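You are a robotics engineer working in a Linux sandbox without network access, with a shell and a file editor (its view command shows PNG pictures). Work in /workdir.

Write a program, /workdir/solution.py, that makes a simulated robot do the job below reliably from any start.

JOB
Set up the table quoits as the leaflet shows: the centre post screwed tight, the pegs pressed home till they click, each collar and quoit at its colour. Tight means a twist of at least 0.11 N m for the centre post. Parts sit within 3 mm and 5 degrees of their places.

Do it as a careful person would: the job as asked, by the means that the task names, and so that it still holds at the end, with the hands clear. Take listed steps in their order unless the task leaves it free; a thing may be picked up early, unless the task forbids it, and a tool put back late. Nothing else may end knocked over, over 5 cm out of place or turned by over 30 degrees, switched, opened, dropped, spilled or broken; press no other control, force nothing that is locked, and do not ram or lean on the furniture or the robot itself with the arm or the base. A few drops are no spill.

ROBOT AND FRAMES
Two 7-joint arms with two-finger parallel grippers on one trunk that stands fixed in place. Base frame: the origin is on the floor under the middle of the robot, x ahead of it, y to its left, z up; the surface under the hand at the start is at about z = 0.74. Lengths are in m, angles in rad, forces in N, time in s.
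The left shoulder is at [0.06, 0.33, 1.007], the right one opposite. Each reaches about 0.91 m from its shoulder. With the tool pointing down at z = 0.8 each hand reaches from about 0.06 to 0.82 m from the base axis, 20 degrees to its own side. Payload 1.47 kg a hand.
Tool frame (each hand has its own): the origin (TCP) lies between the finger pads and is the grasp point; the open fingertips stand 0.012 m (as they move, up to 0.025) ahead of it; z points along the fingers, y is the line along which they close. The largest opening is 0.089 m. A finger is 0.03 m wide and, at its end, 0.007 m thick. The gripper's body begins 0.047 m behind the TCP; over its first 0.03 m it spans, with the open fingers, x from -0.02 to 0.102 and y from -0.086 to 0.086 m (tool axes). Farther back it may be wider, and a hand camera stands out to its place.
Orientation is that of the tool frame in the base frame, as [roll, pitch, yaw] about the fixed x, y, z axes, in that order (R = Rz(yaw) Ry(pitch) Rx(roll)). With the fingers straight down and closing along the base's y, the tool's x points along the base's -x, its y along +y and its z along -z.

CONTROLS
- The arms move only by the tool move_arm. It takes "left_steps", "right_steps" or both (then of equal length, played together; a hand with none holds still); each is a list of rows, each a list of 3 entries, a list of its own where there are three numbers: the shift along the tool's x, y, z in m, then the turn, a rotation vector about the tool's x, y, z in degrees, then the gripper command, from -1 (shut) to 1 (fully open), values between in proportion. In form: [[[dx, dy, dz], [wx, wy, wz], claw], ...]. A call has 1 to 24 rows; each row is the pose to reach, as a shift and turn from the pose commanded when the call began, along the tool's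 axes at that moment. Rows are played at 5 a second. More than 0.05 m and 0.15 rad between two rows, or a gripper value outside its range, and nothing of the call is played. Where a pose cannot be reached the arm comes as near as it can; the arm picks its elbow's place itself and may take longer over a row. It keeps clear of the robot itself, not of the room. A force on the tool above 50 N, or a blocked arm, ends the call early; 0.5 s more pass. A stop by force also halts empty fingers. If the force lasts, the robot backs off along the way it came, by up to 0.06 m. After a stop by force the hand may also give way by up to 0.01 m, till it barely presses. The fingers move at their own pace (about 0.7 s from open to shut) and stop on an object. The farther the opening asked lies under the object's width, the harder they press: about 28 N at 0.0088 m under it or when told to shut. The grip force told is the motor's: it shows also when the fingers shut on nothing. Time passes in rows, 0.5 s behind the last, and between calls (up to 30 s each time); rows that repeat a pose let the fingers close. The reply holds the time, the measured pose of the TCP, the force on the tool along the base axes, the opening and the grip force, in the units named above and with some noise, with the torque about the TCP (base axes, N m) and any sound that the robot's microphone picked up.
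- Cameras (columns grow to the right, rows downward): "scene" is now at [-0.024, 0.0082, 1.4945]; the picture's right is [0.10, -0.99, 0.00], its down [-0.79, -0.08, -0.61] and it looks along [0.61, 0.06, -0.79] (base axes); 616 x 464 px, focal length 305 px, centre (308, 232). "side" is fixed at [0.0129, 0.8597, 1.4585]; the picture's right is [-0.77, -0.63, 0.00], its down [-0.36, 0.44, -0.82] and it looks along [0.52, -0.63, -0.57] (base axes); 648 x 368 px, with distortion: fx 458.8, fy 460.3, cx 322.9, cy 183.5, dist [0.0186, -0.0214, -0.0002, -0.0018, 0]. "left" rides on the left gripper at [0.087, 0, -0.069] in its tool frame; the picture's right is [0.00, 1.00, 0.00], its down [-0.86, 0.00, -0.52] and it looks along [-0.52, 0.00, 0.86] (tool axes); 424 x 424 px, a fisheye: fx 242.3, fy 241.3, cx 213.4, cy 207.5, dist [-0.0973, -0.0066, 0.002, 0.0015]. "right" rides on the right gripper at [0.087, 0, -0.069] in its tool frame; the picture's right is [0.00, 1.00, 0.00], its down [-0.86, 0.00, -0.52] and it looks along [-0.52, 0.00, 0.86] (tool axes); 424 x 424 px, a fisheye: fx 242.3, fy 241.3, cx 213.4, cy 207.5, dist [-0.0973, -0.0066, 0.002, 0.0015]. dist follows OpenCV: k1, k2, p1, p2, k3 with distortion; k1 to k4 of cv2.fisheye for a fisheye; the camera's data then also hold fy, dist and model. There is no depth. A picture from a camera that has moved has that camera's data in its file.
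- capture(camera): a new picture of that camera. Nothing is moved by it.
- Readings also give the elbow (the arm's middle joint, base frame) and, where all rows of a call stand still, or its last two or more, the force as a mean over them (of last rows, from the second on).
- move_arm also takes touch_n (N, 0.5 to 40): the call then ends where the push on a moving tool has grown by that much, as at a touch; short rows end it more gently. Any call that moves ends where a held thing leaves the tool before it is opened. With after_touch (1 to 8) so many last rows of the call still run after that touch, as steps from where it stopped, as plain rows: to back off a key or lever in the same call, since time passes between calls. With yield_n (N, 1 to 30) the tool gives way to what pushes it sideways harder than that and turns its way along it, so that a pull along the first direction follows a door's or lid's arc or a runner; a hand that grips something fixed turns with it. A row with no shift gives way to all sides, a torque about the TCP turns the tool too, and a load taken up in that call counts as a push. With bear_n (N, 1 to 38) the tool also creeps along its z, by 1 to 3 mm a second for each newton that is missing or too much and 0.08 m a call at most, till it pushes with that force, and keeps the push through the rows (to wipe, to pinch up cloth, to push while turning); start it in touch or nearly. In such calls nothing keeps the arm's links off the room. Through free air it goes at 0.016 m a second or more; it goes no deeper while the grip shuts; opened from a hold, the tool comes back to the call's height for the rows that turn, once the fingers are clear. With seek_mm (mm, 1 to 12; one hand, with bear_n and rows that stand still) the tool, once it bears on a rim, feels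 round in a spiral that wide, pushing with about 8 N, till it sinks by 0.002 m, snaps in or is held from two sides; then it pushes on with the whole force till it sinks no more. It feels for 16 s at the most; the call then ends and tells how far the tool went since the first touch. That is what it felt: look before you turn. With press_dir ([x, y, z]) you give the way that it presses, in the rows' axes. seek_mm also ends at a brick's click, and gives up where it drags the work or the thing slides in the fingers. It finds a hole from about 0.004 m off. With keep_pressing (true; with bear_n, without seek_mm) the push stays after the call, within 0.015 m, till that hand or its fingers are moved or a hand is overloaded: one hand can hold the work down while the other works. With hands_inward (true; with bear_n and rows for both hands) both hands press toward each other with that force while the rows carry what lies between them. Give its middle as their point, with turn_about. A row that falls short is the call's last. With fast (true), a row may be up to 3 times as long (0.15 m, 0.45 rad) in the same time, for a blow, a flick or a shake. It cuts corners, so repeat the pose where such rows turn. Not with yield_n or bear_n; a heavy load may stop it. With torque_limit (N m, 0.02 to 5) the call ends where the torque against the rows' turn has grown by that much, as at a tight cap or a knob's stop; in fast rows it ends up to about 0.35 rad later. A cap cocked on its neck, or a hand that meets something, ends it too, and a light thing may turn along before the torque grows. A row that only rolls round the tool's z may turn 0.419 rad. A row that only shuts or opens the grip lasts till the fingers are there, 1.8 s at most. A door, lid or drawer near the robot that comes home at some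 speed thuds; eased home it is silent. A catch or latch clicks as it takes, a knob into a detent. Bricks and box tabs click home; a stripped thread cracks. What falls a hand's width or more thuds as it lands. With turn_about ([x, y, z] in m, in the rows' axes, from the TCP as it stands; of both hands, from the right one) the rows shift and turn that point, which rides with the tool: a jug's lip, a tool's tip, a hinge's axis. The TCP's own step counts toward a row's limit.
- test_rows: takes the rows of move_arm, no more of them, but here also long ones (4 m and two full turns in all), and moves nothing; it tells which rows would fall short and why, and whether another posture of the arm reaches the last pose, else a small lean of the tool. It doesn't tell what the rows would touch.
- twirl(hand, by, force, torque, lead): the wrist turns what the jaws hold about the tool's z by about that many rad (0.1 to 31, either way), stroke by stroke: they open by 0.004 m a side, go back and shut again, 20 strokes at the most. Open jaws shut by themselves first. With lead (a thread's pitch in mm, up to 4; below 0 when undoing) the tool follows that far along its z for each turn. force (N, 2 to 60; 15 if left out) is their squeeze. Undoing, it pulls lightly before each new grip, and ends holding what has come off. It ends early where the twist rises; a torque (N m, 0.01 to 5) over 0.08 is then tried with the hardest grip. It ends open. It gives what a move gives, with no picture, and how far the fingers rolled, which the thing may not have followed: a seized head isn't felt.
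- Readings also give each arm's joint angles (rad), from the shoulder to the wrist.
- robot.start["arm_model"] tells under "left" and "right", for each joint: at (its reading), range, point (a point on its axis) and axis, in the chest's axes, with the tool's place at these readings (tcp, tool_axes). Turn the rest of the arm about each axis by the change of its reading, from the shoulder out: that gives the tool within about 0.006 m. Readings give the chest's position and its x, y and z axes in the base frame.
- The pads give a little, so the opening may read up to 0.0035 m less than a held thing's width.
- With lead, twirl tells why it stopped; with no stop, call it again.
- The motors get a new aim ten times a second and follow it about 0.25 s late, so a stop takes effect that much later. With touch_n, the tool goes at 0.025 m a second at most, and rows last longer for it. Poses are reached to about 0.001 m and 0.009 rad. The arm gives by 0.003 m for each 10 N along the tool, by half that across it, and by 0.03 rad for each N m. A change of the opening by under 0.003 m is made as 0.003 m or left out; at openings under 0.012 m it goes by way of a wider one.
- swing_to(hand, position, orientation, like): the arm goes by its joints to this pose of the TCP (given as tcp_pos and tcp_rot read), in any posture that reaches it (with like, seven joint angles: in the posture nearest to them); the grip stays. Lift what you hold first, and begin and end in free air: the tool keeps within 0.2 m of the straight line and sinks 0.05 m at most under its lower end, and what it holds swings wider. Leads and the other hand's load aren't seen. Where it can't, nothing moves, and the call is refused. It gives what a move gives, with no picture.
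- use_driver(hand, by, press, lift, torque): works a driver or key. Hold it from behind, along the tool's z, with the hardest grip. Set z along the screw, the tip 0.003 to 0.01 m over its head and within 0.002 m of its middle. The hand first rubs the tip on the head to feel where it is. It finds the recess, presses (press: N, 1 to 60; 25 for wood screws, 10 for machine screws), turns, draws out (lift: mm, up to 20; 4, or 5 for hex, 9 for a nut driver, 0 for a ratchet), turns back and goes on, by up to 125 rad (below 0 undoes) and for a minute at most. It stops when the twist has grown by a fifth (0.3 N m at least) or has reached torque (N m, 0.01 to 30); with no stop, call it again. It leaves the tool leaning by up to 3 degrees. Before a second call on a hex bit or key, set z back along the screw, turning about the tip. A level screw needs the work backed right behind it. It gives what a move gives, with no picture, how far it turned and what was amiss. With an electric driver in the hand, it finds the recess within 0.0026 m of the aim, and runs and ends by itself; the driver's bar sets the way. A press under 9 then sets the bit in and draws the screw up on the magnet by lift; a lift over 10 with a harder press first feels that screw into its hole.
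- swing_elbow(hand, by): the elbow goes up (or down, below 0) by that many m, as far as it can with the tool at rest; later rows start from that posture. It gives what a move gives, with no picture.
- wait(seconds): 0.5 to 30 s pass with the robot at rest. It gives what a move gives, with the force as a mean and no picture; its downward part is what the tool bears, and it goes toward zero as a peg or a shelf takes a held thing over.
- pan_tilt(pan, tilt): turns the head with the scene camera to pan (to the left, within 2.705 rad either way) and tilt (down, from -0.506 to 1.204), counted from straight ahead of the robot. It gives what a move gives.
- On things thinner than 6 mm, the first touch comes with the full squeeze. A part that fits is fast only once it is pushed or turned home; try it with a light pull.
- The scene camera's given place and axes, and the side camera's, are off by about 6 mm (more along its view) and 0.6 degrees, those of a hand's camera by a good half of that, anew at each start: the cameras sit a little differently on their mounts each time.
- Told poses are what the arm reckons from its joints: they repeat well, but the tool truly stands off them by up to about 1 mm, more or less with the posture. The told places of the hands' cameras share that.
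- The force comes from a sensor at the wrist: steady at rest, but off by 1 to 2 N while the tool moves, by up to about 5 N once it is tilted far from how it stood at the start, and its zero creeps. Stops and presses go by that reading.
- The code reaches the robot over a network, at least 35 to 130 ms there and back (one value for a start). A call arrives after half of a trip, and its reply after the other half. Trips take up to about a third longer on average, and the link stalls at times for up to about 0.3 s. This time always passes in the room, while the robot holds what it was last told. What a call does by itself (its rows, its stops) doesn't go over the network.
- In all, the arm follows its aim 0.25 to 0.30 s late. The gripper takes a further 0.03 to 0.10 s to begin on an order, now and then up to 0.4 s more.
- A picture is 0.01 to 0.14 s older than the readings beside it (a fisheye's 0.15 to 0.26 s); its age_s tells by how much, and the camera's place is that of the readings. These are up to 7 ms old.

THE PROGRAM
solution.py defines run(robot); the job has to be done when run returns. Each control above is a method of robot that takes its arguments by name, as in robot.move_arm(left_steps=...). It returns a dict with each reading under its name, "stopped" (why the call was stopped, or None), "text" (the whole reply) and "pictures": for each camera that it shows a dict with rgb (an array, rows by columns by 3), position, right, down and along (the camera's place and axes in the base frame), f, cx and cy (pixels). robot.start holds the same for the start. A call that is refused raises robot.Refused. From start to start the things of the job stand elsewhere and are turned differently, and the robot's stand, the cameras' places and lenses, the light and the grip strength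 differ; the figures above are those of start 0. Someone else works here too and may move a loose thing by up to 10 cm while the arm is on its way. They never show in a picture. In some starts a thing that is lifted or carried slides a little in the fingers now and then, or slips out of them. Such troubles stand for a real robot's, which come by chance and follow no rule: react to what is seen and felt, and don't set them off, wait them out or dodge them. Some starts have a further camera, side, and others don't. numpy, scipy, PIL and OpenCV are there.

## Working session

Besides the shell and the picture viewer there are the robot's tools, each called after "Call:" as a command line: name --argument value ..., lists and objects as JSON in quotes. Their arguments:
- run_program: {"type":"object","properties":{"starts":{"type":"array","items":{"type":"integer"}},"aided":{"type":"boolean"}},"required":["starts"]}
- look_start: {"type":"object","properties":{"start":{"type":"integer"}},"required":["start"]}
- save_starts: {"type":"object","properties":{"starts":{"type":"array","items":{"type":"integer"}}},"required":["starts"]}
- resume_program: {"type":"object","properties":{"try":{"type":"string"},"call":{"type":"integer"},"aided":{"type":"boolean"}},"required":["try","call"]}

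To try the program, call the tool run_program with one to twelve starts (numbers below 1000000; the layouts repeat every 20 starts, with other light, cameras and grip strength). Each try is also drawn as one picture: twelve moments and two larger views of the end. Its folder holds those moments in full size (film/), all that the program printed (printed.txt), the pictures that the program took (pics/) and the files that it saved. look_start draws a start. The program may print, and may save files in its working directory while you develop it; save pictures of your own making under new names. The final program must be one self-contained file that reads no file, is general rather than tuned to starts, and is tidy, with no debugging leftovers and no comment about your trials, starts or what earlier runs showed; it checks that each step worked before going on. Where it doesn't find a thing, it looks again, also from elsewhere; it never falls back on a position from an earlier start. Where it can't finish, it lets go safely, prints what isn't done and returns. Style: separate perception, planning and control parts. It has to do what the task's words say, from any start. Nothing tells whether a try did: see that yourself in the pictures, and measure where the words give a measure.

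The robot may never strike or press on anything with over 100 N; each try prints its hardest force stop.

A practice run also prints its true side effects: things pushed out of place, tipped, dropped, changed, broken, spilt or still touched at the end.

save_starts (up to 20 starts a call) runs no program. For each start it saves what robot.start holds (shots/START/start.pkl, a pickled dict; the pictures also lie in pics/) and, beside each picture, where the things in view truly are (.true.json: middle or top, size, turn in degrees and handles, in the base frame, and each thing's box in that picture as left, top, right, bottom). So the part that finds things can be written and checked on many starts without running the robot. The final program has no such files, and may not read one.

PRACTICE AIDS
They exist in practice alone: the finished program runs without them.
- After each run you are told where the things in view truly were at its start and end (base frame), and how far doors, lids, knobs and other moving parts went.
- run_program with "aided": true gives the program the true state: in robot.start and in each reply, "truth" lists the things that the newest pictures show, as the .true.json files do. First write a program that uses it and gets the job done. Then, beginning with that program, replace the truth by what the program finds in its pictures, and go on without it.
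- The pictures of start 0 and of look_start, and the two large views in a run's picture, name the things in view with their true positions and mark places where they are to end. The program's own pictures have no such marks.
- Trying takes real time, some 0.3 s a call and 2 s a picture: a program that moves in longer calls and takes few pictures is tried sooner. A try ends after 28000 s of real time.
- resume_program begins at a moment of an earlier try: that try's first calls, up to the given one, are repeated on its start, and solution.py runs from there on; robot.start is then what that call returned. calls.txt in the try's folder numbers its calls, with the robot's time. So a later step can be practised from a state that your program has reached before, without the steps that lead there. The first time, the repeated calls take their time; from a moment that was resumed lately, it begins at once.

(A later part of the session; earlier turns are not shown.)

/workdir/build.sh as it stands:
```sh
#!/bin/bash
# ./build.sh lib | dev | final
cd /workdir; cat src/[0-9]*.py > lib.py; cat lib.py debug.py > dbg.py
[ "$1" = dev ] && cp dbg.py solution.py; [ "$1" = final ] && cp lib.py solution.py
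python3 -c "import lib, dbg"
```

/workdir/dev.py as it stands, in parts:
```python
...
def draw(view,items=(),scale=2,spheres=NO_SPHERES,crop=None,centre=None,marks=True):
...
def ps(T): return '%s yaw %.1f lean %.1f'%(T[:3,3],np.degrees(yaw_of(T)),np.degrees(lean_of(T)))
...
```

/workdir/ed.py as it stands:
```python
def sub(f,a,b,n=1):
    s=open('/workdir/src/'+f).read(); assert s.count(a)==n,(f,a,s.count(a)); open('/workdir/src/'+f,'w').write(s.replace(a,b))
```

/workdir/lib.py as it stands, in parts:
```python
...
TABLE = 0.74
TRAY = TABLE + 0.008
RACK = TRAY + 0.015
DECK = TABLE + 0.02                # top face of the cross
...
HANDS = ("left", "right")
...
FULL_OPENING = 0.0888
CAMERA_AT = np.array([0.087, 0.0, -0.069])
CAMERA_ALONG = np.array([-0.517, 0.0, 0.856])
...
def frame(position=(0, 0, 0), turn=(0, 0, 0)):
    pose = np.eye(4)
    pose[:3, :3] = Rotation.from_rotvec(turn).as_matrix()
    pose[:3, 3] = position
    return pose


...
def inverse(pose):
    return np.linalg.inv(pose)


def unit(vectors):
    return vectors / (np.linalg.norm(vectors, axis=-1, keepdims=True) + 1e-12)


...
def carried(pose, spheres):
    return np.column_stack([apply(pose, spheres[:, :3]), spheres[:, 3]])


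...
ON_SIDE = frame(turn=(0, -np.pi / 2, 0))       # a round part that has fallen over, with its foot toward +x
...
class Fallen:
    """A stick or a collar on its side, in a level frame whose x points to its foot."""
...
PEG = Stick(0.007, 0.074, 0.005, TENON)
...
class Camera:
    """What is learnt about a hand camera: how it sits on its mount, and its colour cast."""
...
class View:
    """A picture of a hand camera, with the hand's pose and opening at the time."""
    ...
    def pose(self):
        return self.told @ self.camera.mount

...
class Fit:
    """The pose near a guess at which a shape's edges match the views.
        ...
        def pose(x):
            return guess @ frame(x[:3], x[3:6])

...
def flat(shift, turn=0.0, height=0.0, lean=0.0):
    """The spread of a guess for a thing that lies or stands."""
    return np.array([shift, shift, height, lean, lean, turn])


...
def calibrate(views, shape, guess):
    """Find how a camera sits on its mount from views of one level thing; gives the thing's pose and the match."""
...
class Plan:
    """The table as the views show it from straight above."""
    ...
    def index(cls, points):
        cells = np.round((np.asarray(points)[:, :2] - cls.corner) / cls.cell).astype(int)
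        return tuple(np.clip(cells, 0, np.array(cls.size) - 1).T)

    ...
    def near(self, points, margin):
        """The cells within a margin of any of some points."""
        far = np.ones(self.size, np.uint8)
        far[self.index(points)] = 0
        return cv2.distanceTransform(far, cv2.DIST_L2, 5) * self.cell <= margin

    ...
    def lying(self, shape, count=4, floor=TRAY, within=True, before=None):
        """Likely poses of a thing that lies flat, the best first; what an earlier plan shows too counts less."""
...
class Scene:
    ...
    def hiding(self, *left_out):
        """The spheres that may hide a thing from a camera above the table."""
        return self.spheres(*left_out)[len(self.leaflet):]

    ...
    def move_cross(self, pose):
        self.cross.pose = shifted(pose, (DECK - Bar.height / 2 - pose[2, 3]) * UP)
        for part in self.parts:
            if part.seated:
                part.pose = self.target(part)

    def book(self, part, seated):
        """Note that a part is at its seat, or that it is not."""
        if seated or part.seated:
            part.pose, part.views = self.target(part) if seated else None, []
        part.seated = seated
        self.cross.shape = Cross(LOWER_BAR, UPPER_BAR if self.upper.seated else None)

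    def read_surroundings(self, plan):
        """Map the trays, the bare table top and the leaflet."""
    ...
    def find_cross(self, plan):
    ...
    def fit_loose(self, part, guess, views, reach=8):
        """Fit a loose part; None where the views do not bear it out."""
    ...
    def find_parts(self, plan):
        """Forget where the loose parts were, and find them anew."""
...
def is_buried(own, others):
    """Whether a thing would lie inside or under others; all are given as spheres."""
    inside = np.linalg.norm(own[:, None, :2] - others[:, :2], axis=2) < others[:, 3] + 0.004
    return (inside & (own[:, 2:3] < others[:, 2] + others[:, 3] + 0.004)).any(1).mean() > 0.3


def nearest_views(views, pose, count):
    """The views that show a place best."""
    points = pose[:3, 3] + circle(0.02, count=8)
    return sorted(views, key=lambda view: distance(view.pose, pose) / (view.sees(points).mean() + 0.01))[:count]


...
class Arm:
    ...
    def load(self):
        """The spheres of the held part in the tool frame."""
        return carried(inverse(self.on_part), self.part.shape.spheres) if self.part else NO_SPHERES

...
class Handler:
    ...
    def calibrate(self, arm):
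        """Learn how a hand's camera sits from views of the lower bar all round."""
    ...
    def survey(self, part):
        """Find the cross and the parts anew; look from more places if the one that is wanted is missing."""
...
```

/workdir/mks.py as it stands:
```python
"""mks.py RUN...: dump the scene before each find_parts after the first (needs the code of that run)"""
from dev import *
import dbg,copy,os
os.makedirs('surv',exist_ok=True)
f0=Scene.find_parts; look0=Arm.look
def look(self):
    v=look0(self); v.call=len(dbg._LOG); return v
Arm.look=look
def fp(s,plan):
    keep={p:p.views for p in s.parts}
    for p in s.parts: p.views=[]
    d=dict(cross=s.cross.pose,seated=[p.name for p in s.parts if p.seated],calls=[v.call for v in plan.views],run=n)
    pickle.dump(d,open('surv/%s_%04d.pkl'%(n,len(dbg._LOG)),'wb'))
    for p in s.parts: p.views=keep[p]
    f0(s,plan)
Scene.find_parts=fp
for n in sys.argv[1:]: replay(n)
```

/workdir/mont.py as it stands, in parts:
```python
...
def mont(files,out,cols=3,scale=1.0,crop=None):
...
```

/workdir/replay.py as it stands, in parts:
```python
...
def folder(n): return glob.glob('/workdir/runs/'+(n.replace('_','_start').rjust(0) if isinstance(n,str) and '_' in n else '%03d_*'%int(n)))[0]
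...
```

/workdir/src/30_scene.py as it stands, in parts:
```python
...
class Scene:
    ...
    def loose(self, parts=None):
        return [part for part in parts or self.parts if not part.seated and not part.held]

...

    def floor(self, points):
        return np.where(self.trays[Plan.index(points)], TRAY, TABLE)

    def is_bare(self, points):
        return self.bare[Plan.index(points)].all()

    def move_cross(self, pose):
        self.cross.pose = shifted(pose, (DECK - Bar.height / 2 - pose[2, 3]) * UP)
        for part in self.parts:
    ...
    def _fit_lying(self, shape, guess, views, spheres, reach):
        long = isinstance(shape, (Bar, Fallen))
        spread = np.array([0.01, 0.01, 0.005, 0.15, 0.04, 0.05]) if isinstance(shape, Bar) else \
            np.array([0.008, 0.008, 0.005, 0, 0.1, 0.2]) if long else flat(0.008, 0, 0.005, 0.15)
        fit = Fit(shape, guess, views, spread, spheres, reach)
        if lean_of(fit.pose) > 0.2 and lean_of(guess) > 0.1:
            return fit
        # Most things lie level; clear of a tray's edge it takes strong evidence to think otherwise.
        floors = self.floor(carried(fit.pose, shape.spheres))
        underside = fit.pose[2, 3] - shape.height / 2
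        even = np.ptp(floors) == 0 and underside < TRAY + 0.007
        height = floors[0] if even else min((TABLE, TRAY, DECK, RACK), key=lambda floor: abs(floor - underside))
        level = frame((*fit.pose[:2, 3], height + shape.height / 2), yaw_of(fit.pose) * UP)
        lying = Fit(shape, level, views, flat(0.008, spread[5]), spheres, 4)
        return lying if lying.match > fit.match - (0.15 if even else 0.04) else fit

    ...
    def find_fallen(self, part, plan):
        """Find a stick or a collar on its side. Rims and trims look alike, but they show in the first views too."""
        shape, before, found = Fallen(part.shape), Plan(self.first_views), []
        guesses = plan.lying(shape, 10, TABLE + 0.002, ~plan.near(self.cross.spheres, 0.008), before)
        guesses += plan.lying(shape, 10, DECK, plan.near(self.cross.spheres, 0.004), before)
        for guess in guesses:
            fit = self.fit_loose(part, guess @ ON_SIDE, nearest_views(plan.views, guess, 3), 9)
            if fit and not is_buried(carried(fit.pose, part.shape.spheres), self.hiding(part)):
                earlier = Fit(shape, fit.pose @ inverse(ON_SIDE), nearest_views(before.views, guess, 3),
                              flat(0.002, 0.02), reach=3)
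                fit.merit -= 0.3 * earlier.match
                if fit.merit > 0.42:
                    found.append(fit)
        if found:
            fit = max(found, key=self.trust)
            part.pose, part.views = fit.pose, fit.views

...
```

```bash
cd /workdir; cat src/10_shapes.py; cat /tmp/n.py; cat dev.py | head -60; ls runs/029_start102/pics | grep png | tr '\n' ' ' | cut -c1-2600
```

```text
# ----------------------------------------------------------------------------
# Perception: the shapes of the parts
# ----------------------------------------------------------------------------
# A shape gives the edges that an eye at some place sees of it, as a list of
# (colour on the inner side, points, tangents, outward directions); spheres that
# fill it; and a stencil of (colour, weight, points) to find it by from above.

def outline(vertices, eye, spacing):
    """Points, tangents and outward directions on the outline of a convex solid."""
    axis = unit(np.clip(eye, vertices.min(0), vertices.max(0)) - eye)
    across = unit(np.cross(axis, (0.31, 0.57, 0.76)))
    rays = vertices - eye
    flat = rays @ np.column_stack([across, np.cross(axis, across)]) / np.maximum(rays @ axis, 1e-6)[:, None]
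    corners = vertices[cv2.convexHull(flat.astype(np.float32), returnPoints=False).ravel()]
    sides = np.roll(corners, -1, axis=0) - corners
    ends = np.cumsum(np.linalg.norm(sides, axis=1))
    along = np.arange(spacing / 2, ends[-1], spacing)
    which = np.searchsorted(ends, along)
    tangents = unit(sides[which])
    points = corners[which] + sides[which] - tangents * (ends[which] - along)[:, None]
    return points, tangents, points - vertices.mean(0)


def rim(colour, radius, centre, outward, count):
    spokes = circle(1.0, count=count)
    return colour, centre + radius * spokes, np.cross(UP, spokes), outward * spokes


def chosen(colour, edge, keep):
    return (colour, *(values[keep] for values in edge))


def turned_edges(edges, pose, eye):
    return [(colour, apply(pose, points), tangents @ pose[:3, :3].T, outward @ pose[:3, :3].T)
            for colour, points, tangents, outward in edges(apply(inverse(pose), eye))]


class Bar:
    """A cross bar about its middle, with the first colour at its +x end."""
    half = np.array([0.128, 0.018, 0.01])
    paint_from = 0.106
    width = 0.036
    height = 0.02
    yaws = np.radians(np.arange(0, 360, 4))

    def __init__(self, front, back, holes):
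        self.ends = ((front, 1), (back, -1))
        self.holes = holes
        self.spheres = balls(grid(np.linspace(-0.124, 0.124, 36), np.linspace(-0.014, 0.014, 5), [0.006]), 0.004)
        along = np.r_[-0.1:-0.025:0.008, 0.028:0.101:0.008]
        self.stencil = [("wood", 0.5, grid(along, (-0.012, 0, 0.012))),
                        ("wood", -0.4, grid(along, (-0.032, 0.032)))]
        self.stencil += [(colour, 0.25, grid(side * np.array([0.111, 0.117, 0.123]), (-0.012, 0, 0.012)))
                         for colour, side in self.ends]

    def edges(self, eye):
        edge = outline(grid(*zip(-self.half, self.half)), eye, 0.003)
        x = edge[0][:, 0]
        found = [chosen("wood", edge, (abs(x) > 0.026) & (abs(x) < self.paint_from - 0.004))]
        for colour, side in self.ends:
            found.append(chosen(colour, edge, side * x > self.paint_from + 0.003))
            line = grid([side * self.paint_from], np.linspace(-0.014, 0.014, 8), [self.half[2]])
            found.append((colour, line, np.tile((0, 1.0, 0), (8, 1)), np.tile((-side, 0, 0.0), (8, 1))))
        return found + [rim("light", radius, (x, 0, self.half[2]), -1, 16) for x, radius in self.holes]


class Cross:
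    """Both bars joined, in the frame of the upper one."""
    height = Bar.height
    yaws = Bar.yaws
    lower_in_upper = frame(turn=(0, 0, -np.pi / 2))

    def __init__(self, lower, upper):
        self.bars = [(lower, self.lower_in_upper)] + ([(upper, np.eye(4))] if upper else [])
        self.spheres = np.vstack([carried(pose, bar.spheres) for bar, pose in self.bars])
        self.stencil = [(colour, weight / len(self.bars), points @ pose[:2, :2].T)
                        for bar, pose in self.bars for colour, weight, points in bar.stencil]

    def edges(self, eye):
        return [edge for bar, pose in self.bars for edge in turned_edges(bar.edges, pose, eye)]


class Stick:
    """A peg or the post about its middle, with its tapered end at +z."""
    colour = "round wood"

    def __init__(self, radius, height, taper, tenon):
        self.width, self.height, self.tenon = 2 * radius, height, tenon
        top, foot = height / 2, -height / 2
        self.shoulder = foot + tenon
        self.shaft = np.vstack([circle(radius, foot + tenon), circle(radius, top - taper),
                                circle(radius - 0.001, top - 0.43 * taper), circle(radius - 0.0033, top)])
        self.tip = np.vstack([circle(0.0038, foot), circle(0.0048, foot + 0.0015), circle(0.0048, foot + tenon)])
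        self.spheres = balls(grid([0], [0], np.linspace(foot + radius, top - radius, 12)), radius)

    def edges(self, eye):
        """Those of the shaft; the tenon of an upright peg is mostly in a hole."""
        shaft = outline(self.shaft, eye, 0.0015)
        return [chosen(self.colour, shaft, (shaft[0][:, 2] > self.shoulder + 0.001) | (not self.tenon))]

    def tenon_edges(self, eye):
        tip = outline(self.tip, eye, 0.001)
        to_shoulder = (self.shoulder - eye[2]) / (tip[0][:, 2:] - eye[2] + 1e-9)
        clear = np.linalg.norm((eye + to_shoulder * (tip[0] - eye))[:, :2], axis=1) > self.width / 2 + 0.001
        return [chosen(self.colour, tip, clear & (tip[0][:, 2] < self.shoulder - 0.001))]


class Collar:
    width = 0.0285
    height = 0.013
    tenon = 0.0
    yaws = (0.0,)

    def __init__(self, colour):
        self.colour = colour
        self.bore = 0.0095 if colour == "white" else 0.0076
        outer, top = self.width / 2, self.height / 2
        self.body = np.vstack([circle(radius, side * z, 36) for side in (1, -1)
                               for radius, z in ((outer, top - 0.0015), (outer - 0.0012, top))])
        self.spheres = balls(np.vstack([circle(0.0105, z, 12) for z in (-0.0025, 0.0025)]), 0.004)
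        self.stencil = [(colour, 1.0, circle(0.0115)[:, :2]), (colour, -1.0, circle(0.023)[:, :2])]

    def edges(self, eye):
        top = np.array([0, 0, np.sign(eye[2]) * (self.height / 2 - 0.0005)])
        bore = rim("light", self.bore, top, -1, 24)
        if self.colour == "white":
            return [rim("white", self.width / 2 - 0.0002, top, 1, 48), bore]
        return [(self.colour, *outline(self.body, eye, 0.002)), bore]


class Quoit:
    radius = 0.024
    rope = 0.0053
    width = 2 * (radius + rope)
    height = 0.011
    yaws = (0.0,)

    def __init__(self, colour):
        self.colour = colour
        self.spheres = balls(circle(self.radius, count=24), self.height / 2)
        self.stencil = [(colour, 1.0, circle(self.radius, count=48)[:, :2]),
                        (colour, -0.5, circle(0.012)[:, :2]), (colour, -0.5, circle(0.037, count=48)[:, :2])]

    def edges(self, eye):
        core = circle(self.radius, count=60)
        tangents = unit(np.cross(UP, core))
        sideways = unit(np.cross(tangents, core - eye))
        return [(self.colour, core + side * self.rope * sideways, tangents, side * sideways) for side in (1, -1)]


class Fallen:
    """A stick or a collar on its side, in a level frame whose x points to its foot."""
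    yaws = np.radians(np.arange(0, 180, 6))

    def __init__(self, upright):
        self.upright = upright
        self.width = self.height = upright.width
        self.spheres = carried(ON_SIDE, upright.spheres)
        along = np.linspace(-0.38, 0.38, 13) * upright.height
        back = grid(along, np.array([-0.25, 0, 0.25]) * self.width)
        flanks = np.array([-1, 1]) * self.width / 2
        ends = np.array([-1, 1]) * (upright.height / 2 + 0.007)
        # Wood on wood shows only as a bright ridge between two shadows.
        self.stencil = [(upright.colour, 0.5, back), (upright.colour, -0.3, grid(along, 1.7 * flanks)),
                        (upright.colour, -0.2, grid(ends, [0])),
                        ("light", 1.0, back), ("light", -1.0, grid(along, 1.2 * flanks))]

    def edges(self, eye):
        tenon = turned_edges(self.upright.tenon_edges, ON_SIDE, eye) if self.upright is PEG else []
        return turned_edges(self.upright.edges, ON_SIDE, eye) + tenon


PEG_HOLES = [(HOLE_PITCH, 0.005), (-HOLE_PITCH, 0.005)]
LOWER_BAR = Bar("blue", "red", PEG_HOLES)
UPPER_BAR = Bar("green", "yellow", PEG_HOLES + [(0.0, 0.0036)])
POST = Stick(0.009, 0.084, 0.009, 0.0)
PEG = Stick(0.007, 0.074, 0.005, TENON)

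import sys; sys.path.insert(0,'/workdir')
from dev import *
def crop(n,c,at,r=90,k=2,items=()):
    V=calibrated(n); out=[]
    if isinstance(c,tuple):
        vs=nearest_views([V[i] for i in V if c[0]<=i<=c[1]],frame(at),c[2])
    else: vs=[V[c]]
    return [draw(v,items,k,crop=r,centre=at) for v in vs]
if __name__=='__main__':
    ims=crop('024_54',(60,76,3),(.68,.27,.77))+crop('024_55',199,(.644,.2664,.788),items=[(PEG,frame((.644,.2664,.788)))])+crop('024_55',(200,215,2),(.644,.2664,.788))+crop('024_58',349,(.59,.095,.76))+crop('024_58',(332,347,2),(.59,.095,.76),60,3)
    mont(ims,'/tmp/m.png',3,1)
import pickle, json, glob, time, sys
import numpy as np, cv2
from PIL import Image
from replay import *
from mont import mont
np.set_printoptions(precision=4,suppress=True,linewidth=200)
def draw(view,items=(),scale=2,spheres=NO_SPHERES,crop=None,centre=None,marks=True):
    im=cv2.resize(np.clip(view.rgb*150,0,255).astype(np.uint8),None,fx=scale,fy=scale,interpolation=cv2.INTER_CUBIC)
    allp=[]
    for shape,pose in items:
        for g in shape.edges(apply(inverse(pose),view.pose[:3,3])):
            if not len(g[1]): continue
            X=apply(pose,g[1]); s=view.sees(X,spheres)
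            for uv,k in zip(view.project(X),s):
                if marks: cv2.circle(im,tuple(int(round(v)) for v in (uv+.5)*scale-.5),1,(255,0,255) if k else (90,90,255),-1)
                allp.append(uv)
        if marks:
            e=Edges(view,shape,pose,2,spheres)
            for uv in e.targets: cv2.circle(im,tuple(int(round(v)) for v in (uv+.5)*scale-.5),1,(0,255,0),-1)
    if crop:
        c=(np.clip(np.mean(allp,0) if centre is None else view.project(np.array(centre)),crop,424-crop)*scale).astype(int); r=int(crop*scale); im=im[c[1]-r:c[1]+r,c[0]-r:c[0]+r]
    return im
def ps(T): return '%s yaw %.1f lean %.1f'%(T[:3,3],np.degrees(yaw_of(T)),np.degrees(lean_of(T)))
def gray(a): return np.repeat(np.clip(a*255,0,255).astype(np.uint8)[...,None],3,2)
def top(a): return np.ascontiguousarray(a[::-1,::-1])
def run_views(n):
    """views of a run with calibrated cameras"""
    j=replay(n,45); V=views(n,{h:j.arms[h].camera for h in HANDS}); return j,V
import re
def calibrated(n):
    """views of a run with cameras calibrated as in the run (independent of the present code)"""
    cams={h:Camera() for h in HANDS}; V=views(n,cams)
    for l in open(folder(n)+'/trace.txt'):
        m=re.match(r'(\d+) t\d+ +calib \d+ \[(.*?)\] \[(.*?)\]',l)
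        if m: V[int(m[1])].camera.mount=frame(np.array(m[2].split(),float)/1000,np.array(m[3].split(),float)/1000)
    return V
def events(n,pat):
    for l in open(folder(n)+'/trace.txt'):
        m=re.match(r'(\d+) t\d+ +'+pat,l)
        if m: yield int(m[1]),m,l
def nums(s): return np.array(s.split(),float)
_V={}
def survey(f):
    d=pickle.load(open('/workdir/surv/%s.pkl'%f,'rb'))
    if d['run'] not in _V: _V.clear(); _V[d['run']]=calibrated(d['run'])
    V=_V[d['run']]
    for v in V.values(): v.scores={}
    vs=[V[i] for i in d['calls']]; S=Scene(); S.move_cross(d['cross'])
    for p in S.parts:
        if p.name in d['seated']: S.book(p,True)
    T={}
    for v in vs:
        for t in v.truth or []:
            if not any(u['name']==t['name'] and (t['name']!='peg' or np.linalg.norm(np.subtract(u['centre'],t['centre']))<.01) for u in T.values()): T[len(T)]=t
    return S,vs,list(T.values()),[V[i] for i in sorted(V)[:7]]
def mosaic(P,z=TRAY+.007):
    L=P._lookup(z); w=[x[1]**3 for x in L]; w=np.array(w); w=w/(w.sum(0)+1e-9)
    return np.clip(150*sum(sample(v.rgb,px)*k[...,None] for v,(px,_),k in zip(P.views,L,w)),0,255).astype(np.uint8)
000_left.png 000_right.png 000_scene.png 000_side.png 010_right.png 013_right.png 018_left.png 021_left.png 023_left.png 026_left.png 028_left.png 031_left.png 033_left.png 036_left.png 038_left.png 041_left.png 049_right.png 051_right.png 054_right.png 056_right.png 059_right.png 064_left.png 068_left.png 074_left.png 078_left.png 083_left.png 092_left.png 094_left.png 097_left.png 103_left.png 105_left.png 107_left.png 113_left.png 116_left.png 193_left.png 196_left.png 201_left.png 203_left.png 207_left.png 223_left.png 225_left.png 228_left.png 233_left.png 236_left.png 240_left.png 255_left.png 257_left.png 260_left.png 265_left.png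 269_left.png 272_left.png 283_left.png 285_left.png 289_left.png 294_left.png 299_right.png 302_right.png 305_left.png 307_left.png 309_left.png 311_left.png 313_left.png 316_left.png 319_right.png 321_right.png 325_left.png 327_left.png 330_left.png 332_left.png 334_left.png 338_left.png 341_left.png 345_right.png 347_right.png 351_left.png 353_left.png 355_left.png 357_left.png 359_left.png 363_right.png 365_right.png 367_right.png 369_right.png 373_right.png 377_left.png 379_left.png 381_left.png 383_left.png 385_left.png 390_right.png 392_right.png 395_left.png 397_left.png 399_left.png 401_left.png 403_left.png 406_left.png 409_left.png 411_left.png 414_left.png 416_left.png 419_left.png 421_left.png 424_left.png 426_left.png 429_left.png 439_right.png 441_right.png 445_left.png 447_left.png 449_left.png 451_left.png 453_left.png 456_left.png 460_right.png 462_right.png 465_left.png 467_left.png 469_left.png 471_left.png 473_left.png 477_right.png 479_right.png 481_right.png 483_right.png 487_right.png 490_left.png 492_left.png 494_left.png 496_left.png 498_left.png 
```

```bash
cd /workdir; cp solution.py old/final_029.py; ./build.sh dev; python3 - <<'E'
from PIL import Image
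import numpy as np
n=['283','285','289','294','305','307','309','311','313','316']
ims=[Image.open('/workdir/runs/029_start102/pics/%s_left.png'%k).convert('RGB') for k in n]
W=Image.new('RGB',(424*4,424*3))
for i,im in enumerate(ims): W.paste(im,((i%4)*424,(i//4)*424))
W.save('/tmp/m.png')
E
```

```text
(no output)
```

View /tmp/m.png

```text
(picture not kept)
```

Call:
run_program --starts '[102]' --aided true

```text
start 102: the program ran to its end; ended at 872 s after 497 calls; force stops 0; side effects: none; picture: runs/030_start102/film.png
truly, at the start (base frame, m): lower cross bar middle [0.655, 0.15, 0.757], turned -90.0 degrees; upper cross bar middle [0.512, 0.483, 0.758], turned -100.0 degrees; red collar middle [0.586, 0.415, 0.754], turned -100.0 degrees; red quoit middle [0.631, -0.277, 0.753], turned 76.0 degrees; blue collar middle [0.571, 0.684, 0.746], turned 123.0 degrees; blue quoit middle [0.557, -0.085, 0.753], turned -29.0 degrees; yellow collar middle [0.576, 0.361, 0.754], turned -100.0 degrees; yellow quoit middle [0.655, -0.186, 0.753], turned -22.0 degrees; green collar middle [0.595, 0.468, 0.754], turned -100.0 degrees; green quoit middle [0.531, -0.204, 0.753], turned -52.0 degrees; white collar middle [0.605, 0.521, 0.754], turned -100.0 degrees; white quoit middle [0.694, -0.067, 0.753], turned 128.0 degrees; centre post middle [0.66, 0.349, 0.79], turned -100.0 degrees; peg middle [0.697, 0.551, 0.788], turned -100.0 degrees; peg middle [0.688, 0.502, 0.788], turned -100.0 degrees; peg middle [0.679, 0.453, 0.788], turned -100.0 degrees
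truly, at the end (base frame, m): lower cross bar middle [0.651, 0.156, 0.757], turned -90.0 degrees; upper cross bar middle [0.65, 0.155, 0.75], turned 0.0 degrees; red collar middle [0.652, 0.245, 0.767], turned -122.0 degrees; red quoit middle [0.652, 0.245, 0.766], turned 46.0 degrees; blue collar middle [0.65, 0.066, 0.767], turned 49.0 degrees; blue quoit middle [0.651, 0.065, 0.766], turned -9.0 degrees; yellow collar middle [0.561, 0.156, 0.766], turned -161.0 degrees; yellow quoit middle [0.562, 0.157, 0.765], turned -33.0 degrees; green collar middle [0.74, 0.155, 0.766], turned 140.0 degrees; green quoit middle [0.741, 0.155, 0.765], turned -10.0 degrees; white collar middle [0.651, 0.156, 0.766], turned -128.0 degrees; white quoit middle [0.651, 0.155, 0.766], turned 147.0 degrees; centre post middle [0.651, 0.156, 0.802], turned -138.0 degrees; peg middle [0.651, 0.246, 0.785], turned -131.0 degrees; peg middle [0.56, 0.156, 0.785], turned -159.0 degrees; peg middle [0.74, 0.155, 0.785], turned -151.0 degrees
The table quoits are set up.
calls 497 t 871.8 cpu 41
```

```bash
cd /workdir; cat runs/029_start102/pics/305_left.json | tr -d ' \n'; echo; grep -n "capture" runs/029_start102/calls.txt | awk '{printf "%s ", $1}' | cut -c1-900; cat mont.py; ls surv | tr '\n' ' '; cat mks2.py
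```

```text
{"position":[0.5999,0.5711,1.0403],"right":[-0.6442,-0.7649,-0.0024],"down":[-0.7649,0.6442,-0.0],"along":[0.0016,0.0018,-1.0],"f":242.3,"cx":213.4,"cy":207.5,"fy":241.3,"dist":[-0.0973,-0.0066,0.002,0.0015],"model":"fisheye","age_s":0.242}
7:7 9:9 13:13 15:15 17:17 19:19 21:21 23:23 25:25 27:27 29:29 31:31 36:36 38:38 40:40 42:42 44:44 48:48 51:51 56:56 59:59 64:64 71:71 73:73 76:76 81:81 83:83 85:85 90:90 92:92 160:160 163:163 168:168 170:170 173:173 188:188 190:190 193:193 198:198 200:200 204:204 218:218 220:220 223:223 228:228 231:231 234:234 245:245 247:247 250:250 255:255 260:260 262:262 265:265 267:267 269:269 271:271 273:273 275:275 278:278 280:280 284:284 286:286 288:288 290:290 292:292 295:295 298:298 302:302 304:304 307:307 309:309 311:311 313:313 315:315 318:318 320:320 322:322 324:324 328:328 331:331 333:333 335:335 337:337 339:339 343:343 345:345 348:348 350:350 352:352 354:354 356:356 358:358 361:361 363:363 366:366 368:368 371:371 373:373 376:376 378:378 381:381 390:390 392:392 396:396 398:398 400:400 402:402 404:404 406:406 410:410 412:412 415:415 417:417 419:419 421:421 423:423 426:426 428:428 430:430 432:
import sys
from PIL import Image, ImageDraw
def mont(files,out,cols=3,scale=1.0,crop=None):
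    ims=[Image.open(f).convert('RGB') if isinstance(f,str) else Image.fromarray(f) for f in files]
    if crop: ims=[i.crop(crop) for i in ims]
    ims=[i.resize((int(i.width*scale),int(i.height*scale)),Image.LANCZOS) for i in ims]
    w=max(i.width for i in ims);h=max(i.height for i in ims)
    W=Image.new('RGB',(w*min(cols,len(ims)),h*((len(ims)+cols-1)//cols)))
    for k,i in enumerate(ims):
        if isinstance(files[k],str): ImageDraw.Draw(i).text((2,2),files[k].split('/')[-1],fill=(255,255,0))
        W.paste(i,((k%cols)*w,(k//cols)*h))
    W.save(out)
if __name__=='__main__':
    mont(sys.argv[4:],sys.argv[1],int(sys.argv[2]),float(sys.argv[3]))
022_44_0044.pkl 022_44_0101.pkl 022_44_0129.pkl 022_44_0149.pkl 022_45_0044.pkl 022_45_0100.pkl 022_45_0231.pkl 022_45_0291.pkl 022_45_0359.pkl 022_45_0375.pkl 022_45_0392.pkl 022_46_0044.pkl 022_46_0096.pkl 022_46_0124.pkl 022_46_0252.pkl 022_46_0280.pkl 022_46_0341.pkl 022_46_0400.pkl 022_46_0445.pkl 022_46_0473.pkl 022_46_0501.pkl 022_47_0044.pkl 022_47_0097.pkl 022_47_0253.pkl 022_47_0316.pkl 022_47_0344.pkl 022_47_0371.pkl 023_48_0044.pkl 023_48_0074.pkl 023_48_0104.pkl 023_48_0145.pkl 023_48_0187.pkl 023_48_0216.pkl 023_48_0266.pkl 023_49_0044.pkl 023_49_0074.pkl 023_49_0104.pkl 023_49_0145.pkl 023_49_0183.pkl 023_49_0212.pkl 023_49_0260.pkl 023_50_0043.pkl 023_50_0073.pkl 023_50_0103.pkl 023_50_0144.pkl 023_50_0186.pkl 023_50_0215.pkl 023_50_0269.pkl 023_51_0044.pkl 023_51_0074.pkl 023_51_0104.pkl 023_51_0145.pkl 023_51_0187.pkl 023_51_0216.pkl 023_51_0262.pkl 023_52_0044.pkl 023_52_0074.pkl 023_52_0104.pkl 023_52_0145.pkl 023_52_0187.pkl 023_52_0216.pkl 023_52_0266.pkl 024_53_0043.pkl 024_53_0242.pkl 024_53_0306.pkl 024_53_0486.pkl 024_54_0043.pkl 024_54_0076.pkl 024_54_0100.pkl 024_54_0117.pkl 024_54_0141.pkl 024_54_0158.pkl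 024_54_0182.pkl 024_54_0202.pkl 024_54_0227.pkl 024_55_0043.pkl 024_55_0076.pkl 024_55_0215.pkl 024_55_0235.pkl 024_55_0254.pkl 024_55_0274.pkl 024_55_0378.pkl 024_55_0402.pkl 024_55_0419.pkl 024_55_0444.pkl 024_55_0461.pkl 024_55_0485.pkl 024_55_0502.pkl 024_55_0526.pkl 024_56_0043.pkl 024_56_0072.pkl 024_56_0364.pkl 024_56_0430.pkl 024_56_0503.pkl 024_56_0557.pkl 024_56_0614.pkl 024_56_0725.pkl 024_57_0044.pkl 024_57_0099.pkl 024_57_0463.pkl 024_57_0516.pkl 024_58_0043.pkl 024_58_0188.pkl 024_58_0252.pkl 024_58_0347.pkl 024_58_0366.pkl 024_58_0385.pkl 024_58_0409.pkl 024_58_0426.pkl """same as mks.py, from the trace alone"""
from dev import *
import os
os.makedirs('surv',exist_ok=True)
for n in sys.argv[1:]:
    log=pickle.load(open(folder(n)+'/log.pkl','rb'))[1]; caps=[k for k,e in enumerate(log,1) if e[0]=='capture']
    names=[p.name for p in Scene().parts]; first=None; found=[]
    for l in open(folder(n)+'/trace.txt'):
        w=l.split(); i=int(w[0])
        if 'SURVEY' in l: first=i
        m=re.search(r'cross True \[(.*?)\] y(\S+)',l) or re.search(r'calib.*\[(.*?)\] y(\S+) l',l)
        if m: cross=frame(nums(m[1]),np.radians(float(m[2]))*UP)
        if w[2]=='found': found.append(l)
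        if w[2]=='dt':
            calls=caps[:7] if first is None else [c for c in caps if first<c<=i]
            pickle.dump(dict(cross=cross,seated=[x for x in names if found and not any('found '+x+' ' in f for f in found)],calls=calls,run=n),open('surv/%s_%04d.pkl'%(n,i),'wb')); found=[]
```

```bash
cd /workdir; cat > pv.py <<'E'
"""views from the pictures of a run without a log"""
from dev import *
TOOL_TO_CAM=frame(CAMERA_AT); _a=unit(CAMERA_ALONG); TOOL_TO_CAM[:3,:3]=np.column_stack([(0,1,0),np.cross(_a,(0,1,0)),_a])
def pic_views(run):
    f=folder(run); cams={h:Camera() for h in HANDS}; V={}
    for n in sorted(glob.glob(f+'/pics/*.png'),key=lambda n:int(n.split('/')[-1].split('_')[0])):
        k,h=n.split('/')[-1][:-4].split('_'); k=int(k)
        if k==0: continue
        p=json.load(open(n[:-4]+'.json')); p['rgb']=np.array(Image.open(n).convert('RGB'))
        v=View(p,cams[h],np.eye(4),FULL_OPENING); v.tool=v.told@inverse(TOOL_TO_CAM); v.hand=h; V[k]=v
    return V
def bearings(V):
    L=[V[k] for k in sorted(V)]; S=Scene(); first=L[:7]
    assert S.find_cross(Plan(first)); S.read_surroundings(Plan(first))
    for vs in (L[7:12],L[12:17]):
        m,p,match=calibrate(vs,S.cross.shape,S.cross.pose); vs[0].camera.mount=m; S.move_cross(p)
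    P=Plan(first); S.read_surroundings(P); S.find_parts(P); return S
E
cat > /tmp/a.py <<'E'
import sys; sys.path.insert(0,'/workdir')
from pv import *
V=pic_views('029_102'); S=bearings(V)
for p in [S.upper,S.post]+S.pegs[:3]: S.book(p,True); p.fast=True
vs=[V[k] for k in (299,302,305,307,309,311,313)]; P=Plan(vs); print(S.find_cross(P)); S.read_surroundings(P); S.find_parts(P); print(ps(S.pegs[3].pose))
ims=[draw(v,[],4,crop=50,centre=(.682,.437,.77)) for v in vs[2:6]]+[draw(v,[],4,crop=50,centre=(.682,.437,.77)) for v in S.first_views[2:6]]
mont(ims,'/tmp/m.png',4,1)
shape=Fallen(PEG); before=Plan(S.first_views)
for b in (before,None):
  for g in P.lying(shape,6,RACK,P.near(S.rack,0.004),b):
    fit=S.fit_loose(S.pegs[3],g@ON_SIDE,nearest_views(vs,g,3),9)
    e=fit and Fit(shape, fit.pose @ inverse(ON_SIDE), nearest_views(before.views, g, 3), flat(0.002, 0.02), reach=3)
    print(b is None,ps(g),fit and (ps(fit.pose@inverse(ON_SIDE)),'%.2f %.2f e%.2f'%(fit.match,fit.merit,e.match),is_buried(carried(fit.pose, PEG.spheres), S.hiding(S.pegs[3]))))
E
python3 /tmp/a.py
```

```text
True
[0.5836 0.1653 0.765 ] yaw 1.0 lean 89.4
False [0.6825 0.4375 0.768 ] yaw 84.0 lean 0.0 ('[0.6813 0.4394 0.7762] yaw 84.4 lean 0.3', '0.85 0.72 e0.30', np.False_)
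False [0.68   0.4125 0.768 ] yaw 78.0 lean 0.0 ('[0.6791 0.4249 0.7771] yaw -96.9 lean 0.6', '0.78 0.65 e0.33', np.False_)
False [0.6875 0.475  0.768 ] yaw 78.0 lean 0.0 ('[0.6832 0.4671 0.7798] yaw -96.1 lean 5.9', '0.64 0.60 e0.39', np.False_)
False [0.6575 0.4    0.768 ] yaw 84.0 lean 0.0 None
False [0.6975 0.525  0.768 ] yaw 78.0 lean 0.0 None
True [0.6575 0.41   0.768 ] yaw 78.0 lean 0.0 ('[0.6629 0.4155 0.755 ] yaw 81.4 lean 0.0', '0.63 0.52 e0.44', np.True_)
True [0.6825 0.4325 0.768 ] yaw 84.0 lean 0.0 ('[0.681  0.4396 0.7772] yaw -94.6 lean 1.7', '0.83 0.73 e0.37', np.False_)
True [0.68  0.545 0.768] yaw 84.0 lean 0.0 ('[0.6911 0.5496 0.7458] yaw -101.9 lean 0.5', '0.77 0.75 e0.54', np.True_)
True [0.67   0.4825 0.768 ] yaw 78.0 lean 0.0 ('[0.6733 0.4813 0.7534] yaw 80.6 lean 0.2', '0.90 0.90 e0.51', np.True_)
True [0.685  0.4575 0.768 ] yaw 84.0 lean 0.0 ('[0.6833 0.4567 0.7786] yaw 82.8 lean 5.8', '0.72 0.59 e0.37', np.False_)
True [0.675  0.5125 0.768 ] yaw 78.0 lean 0.0 ('[0.6848 0.5112 0.7453] yaw -100.1 lean 3.1', '0.92 0.89 e0.54', np.True_)
```

View /tmp/m.png

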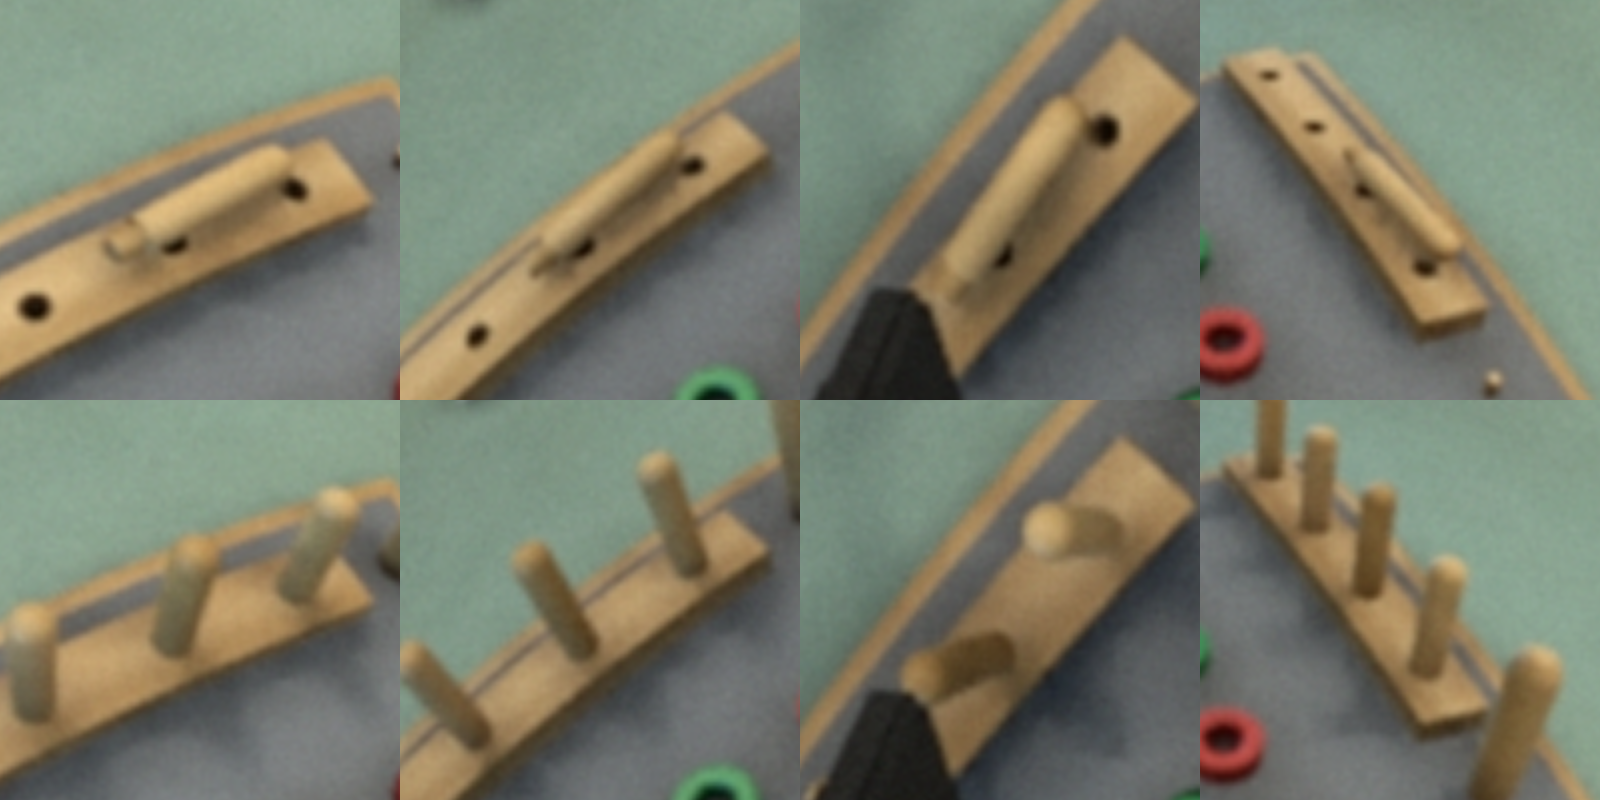

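```bash
cd /workdir; python3 - <<'E'
from ed import sub
sub('30_scene.py','''    def floor(self, points):
        return np.where(self.trays[Plan.index(points)], TRAY, TABLE)
''','''    def floor(self, points):
        """The height of what a thing would lie on at each point: the table, a tray, the cross or the rack."""
        heights = np.where(self.trays[Plan.index(points)], TRAY, TABLE)
        for top, spheres in ((DECK, self.cross.spheres), (RACK, self.rack)):
            apart = np.linalg.norm(np.asarray(points)[:, None, :2] - spheres[:, :2], axis=2)
            heights[(apart < 0.0052).any(1)] = top
        return heights
''')
sub('30_scene.py','even = np.ptp(floors) == 0 and underside < TRAY + 0.007','even = np.ptp(floors) == 0 and floors[0] - 0.01 < underside < max(floors[0], TRAY) + 0.008')
sub('30_scene.py','''        guesses += plan.lying(shape, 10, DECK, plan.near(self.cross.spheres, 0.004), before)
''','''        guesses += plan.lying(shape, 10, DECK, plan.near(self.cross.spheres, 0.004), before)
        guesses += plan.lying(shape, 5, RACK, plan.near(self.rack, 0.008), before)
''')
E
./build.sh lib
cat > fe.py <<'E'
"""fallen-search evaluation on stored surveys"""
from pv import *
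import os
def cands(S,part,plan):
    out=[]; f0=Scene.fit_loose
    def spy(self,p,g,v,r=8):
        f=f0(self,p,g,v,r)
        if f: out.append((f,f.merit))
        return f
    Scene.fit_loose=spy; part.pose=None; S.find_fallen(part,plan); Scene.fit_loose=f0
    return sorted([f for f,m in out if f.merit!=m],key=lambda f:-f.merit)
def show(tag,S,part,plan,truths):
    C=cands(S,part,plan); d=lambda f:min([np.linalg.norm(f.pose[:2,3]-t[:2]) for t in truths] or [9])
    good=[f for f in C if d(f)<.012]; bad=[f for f in C if d(f)>.04]
    s='%-12s %-8s'%(tag,part.name[:8])
    if good:
        t=min(truths,key=lambda t:np.linalg.norm(good[0].pose[:2,3]-t[:2])); s+=' true %.2f z%.3f err %s'%(good[0].merit,t[2],np.round((good[0].pose[:3,3]-t)*1000).astype(int))
    else: s+=' MISSED %s'%np.round(truths,3).tolist()
    print(s,'| false',[('%.2f'%f.merit,np.round(f.pose[:3,3],3).tolist()) for f in bad[:1]],flush=True)
def new_cases():
    V=pic_views('029_102'); S=bearings(V)
    for p in [S.upper,S.post]+S.pegs[:3]: S.book(p,True); p.fast=True
    for ks in ((299,302,305,307,309,311,313),(319,321,325,327,330,332,334),(345,347,351,353,355,357,359)):
        P=Plan([V[k] for k in ks]); S.find_cross(P); S.read_surroundings(P); show('029_102',S,S.pegs[3],P,[np.array([.682,.437,.77])])
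def old_cases(pre):
    racks={}; seen=set()
    for f in sorted(os.listdir('surv')):
        f=f[:-4]
        if not f.startswith(pre): continue
        S,vs,T,first=survey(f)
        if f[:6] not in racks:
            S0=Scene(); P=Plan(first); S0.find_cross(P); S0.read_surroundings(P); S0.find_parts(P); racks[f[:6]]=S0.rack
        S.rack=racks[f[:6]]; S.first_views=first
        for name,parts in (('peg',S.pegs),('centre post',[S.post])):
            ts=[np.array(t['centre']) for t in T if t['name']==name and t['tilt']>50]
            key=(f[:6],str(np.round(ts,2)))
            if ts and S.loose(parts) and key not in seen:
                seen.add(key); P=Plan(vs); S.read_surroundings(P); show(f,S,S.loose(parts)[-1],P,ts)
if __name__=='__main__':
    new_cases() if sys.argv[1]=='new' else old_cases(tuple(sys.argv[1:]))
E
(python3 fe.py new; python3 fe.py 022) > /tmp/fe1.txt 2>&1 & python3 fe.py 023 024 > /tmp/fe2.txt 2>&1; wait; cat /tmp/fe1.txt /tmp/fe2.txt | cut -c1-170
```

```text
029_102      peg for  true 0.63 z0.770 err [-1  2  6] | false [('0.37', [0.548, 0.61, 0.749])]
029_102      peg for  true 0.56 z0.770 err [1 0 0] | false [('0.42', [0.431, -0.073, 0.747])]
029_102      peg for  true 0.54 z0.770 err [-1  0  7] | false [('0.38', [0.547, 0.61, 0.749])]
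022_44_0101  centre p true 0.79 z0.749 err [1 1 0] | false [('0.40', [0.545, 0.06, 0.769])]
022_45_0100  centre p true 0.74 z0.749 err [-5  0  0] | false [('0.24', [0.572, 0.107, 0.769])]
022_45_0359  peg for  true 0.78 z0.755 err [1 0 0] | false [('0.79', [0.716, 0.025, 0.747])]
022_46_0096  centre p MISSED [[0.702, 0.226, 0.749]] | false [('0.43', [0.524, 0.108, 0.769])]
022_46_0341  peg for  MISSED [[0.74, 0.345, 0.747]] | false [('0.46', [0.591, 0.048, 0.767])]
022_46_0400  peg for  MISSED [[0.739, 0.349, 0.747]] | false [('0.56', [0.591, 0.04, 0.767])]
022_47_0097  centre p MISSED [[0.701, 0.196, 0.749]] | false [('0.43', [0.673, 0.066, 0.749])]
023_48_0216  peg for  true 0.82 z0.755 err [ 0 -1  0] | false [('0.60', [0.836, 0.295, 0.747])]
023_49_0074  centre p true 0.92 z0.749 err [-1 -1  0] | false []
023_49_0145  peg for  true 0.73 z0.762 err [ 1 -1  1] | false [('0.83', [0.641, 0.137, 0.747])]
023_49_0212  peg for  true 0.74 z0.762 err [ 1 -1  0] | false [('0.83', [0.642, 0.138, 0.747])]
023_50_0144  peg for  true 0.56 z0.764 err [-1  1  3] | false [('0.49', [0.797, 0.351, 0.747])]
023_50_0186  peg for  true 0.67 z0.756 err [-7 -8 -1] | false [('0.47', [0.796, 0.35, 0.747])]
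023_51_0145  peg for  true 0.64 z0.747 err [3 0 0] | false [('0.78', [0.672, 0.356, 0.755])]
023_51_0187  peg for  true 0.76 z0.750 err [-2  0  3] | false [('0.81', [0.672, 0.356, 0.755])]
023_51_0216  peg for  true 0.79 z0.755 err [1 0 0] | false [('0.81', [0.672, 0.356, 0.755])]
023_51_0262  peg for  true 0.80 z0.755 err [1 0 0] | false [('0.75', [0.672, 0.354, 0.755])]
023_52_0145  peg for  true 0.81 z0.755 err [2 0 0] | false [('0.73', [0.751, 0.332, 0.747])]
023_52_0187  peg for  true 0.81 z0.755 err [3 0 0] | false [('0.72', [0.751, 0.332, 0.747])]
024_53_0242  peg for  MISSED [[0.674, 0.013, 0.747]] | false [('0.40', [0.562, -0.044, 0.767])]
024_53_0306  peg for  MISSED [[0.413, 0.03, 0.747], [0.674, 0.013, 0.747]] | false [('0.44', [0.595, -0.11, 0.767])]
024_57_0099  centre p true 0.80 z0.753 err [-3  0  4] | false [('0.31', [0.61, 0.11, 0.769])]
024_58_0252  peg for  MISSED [[0.677, 0.073, 0.747]] | false [('0.40', [0.591, 0.091, 0.761])]
```

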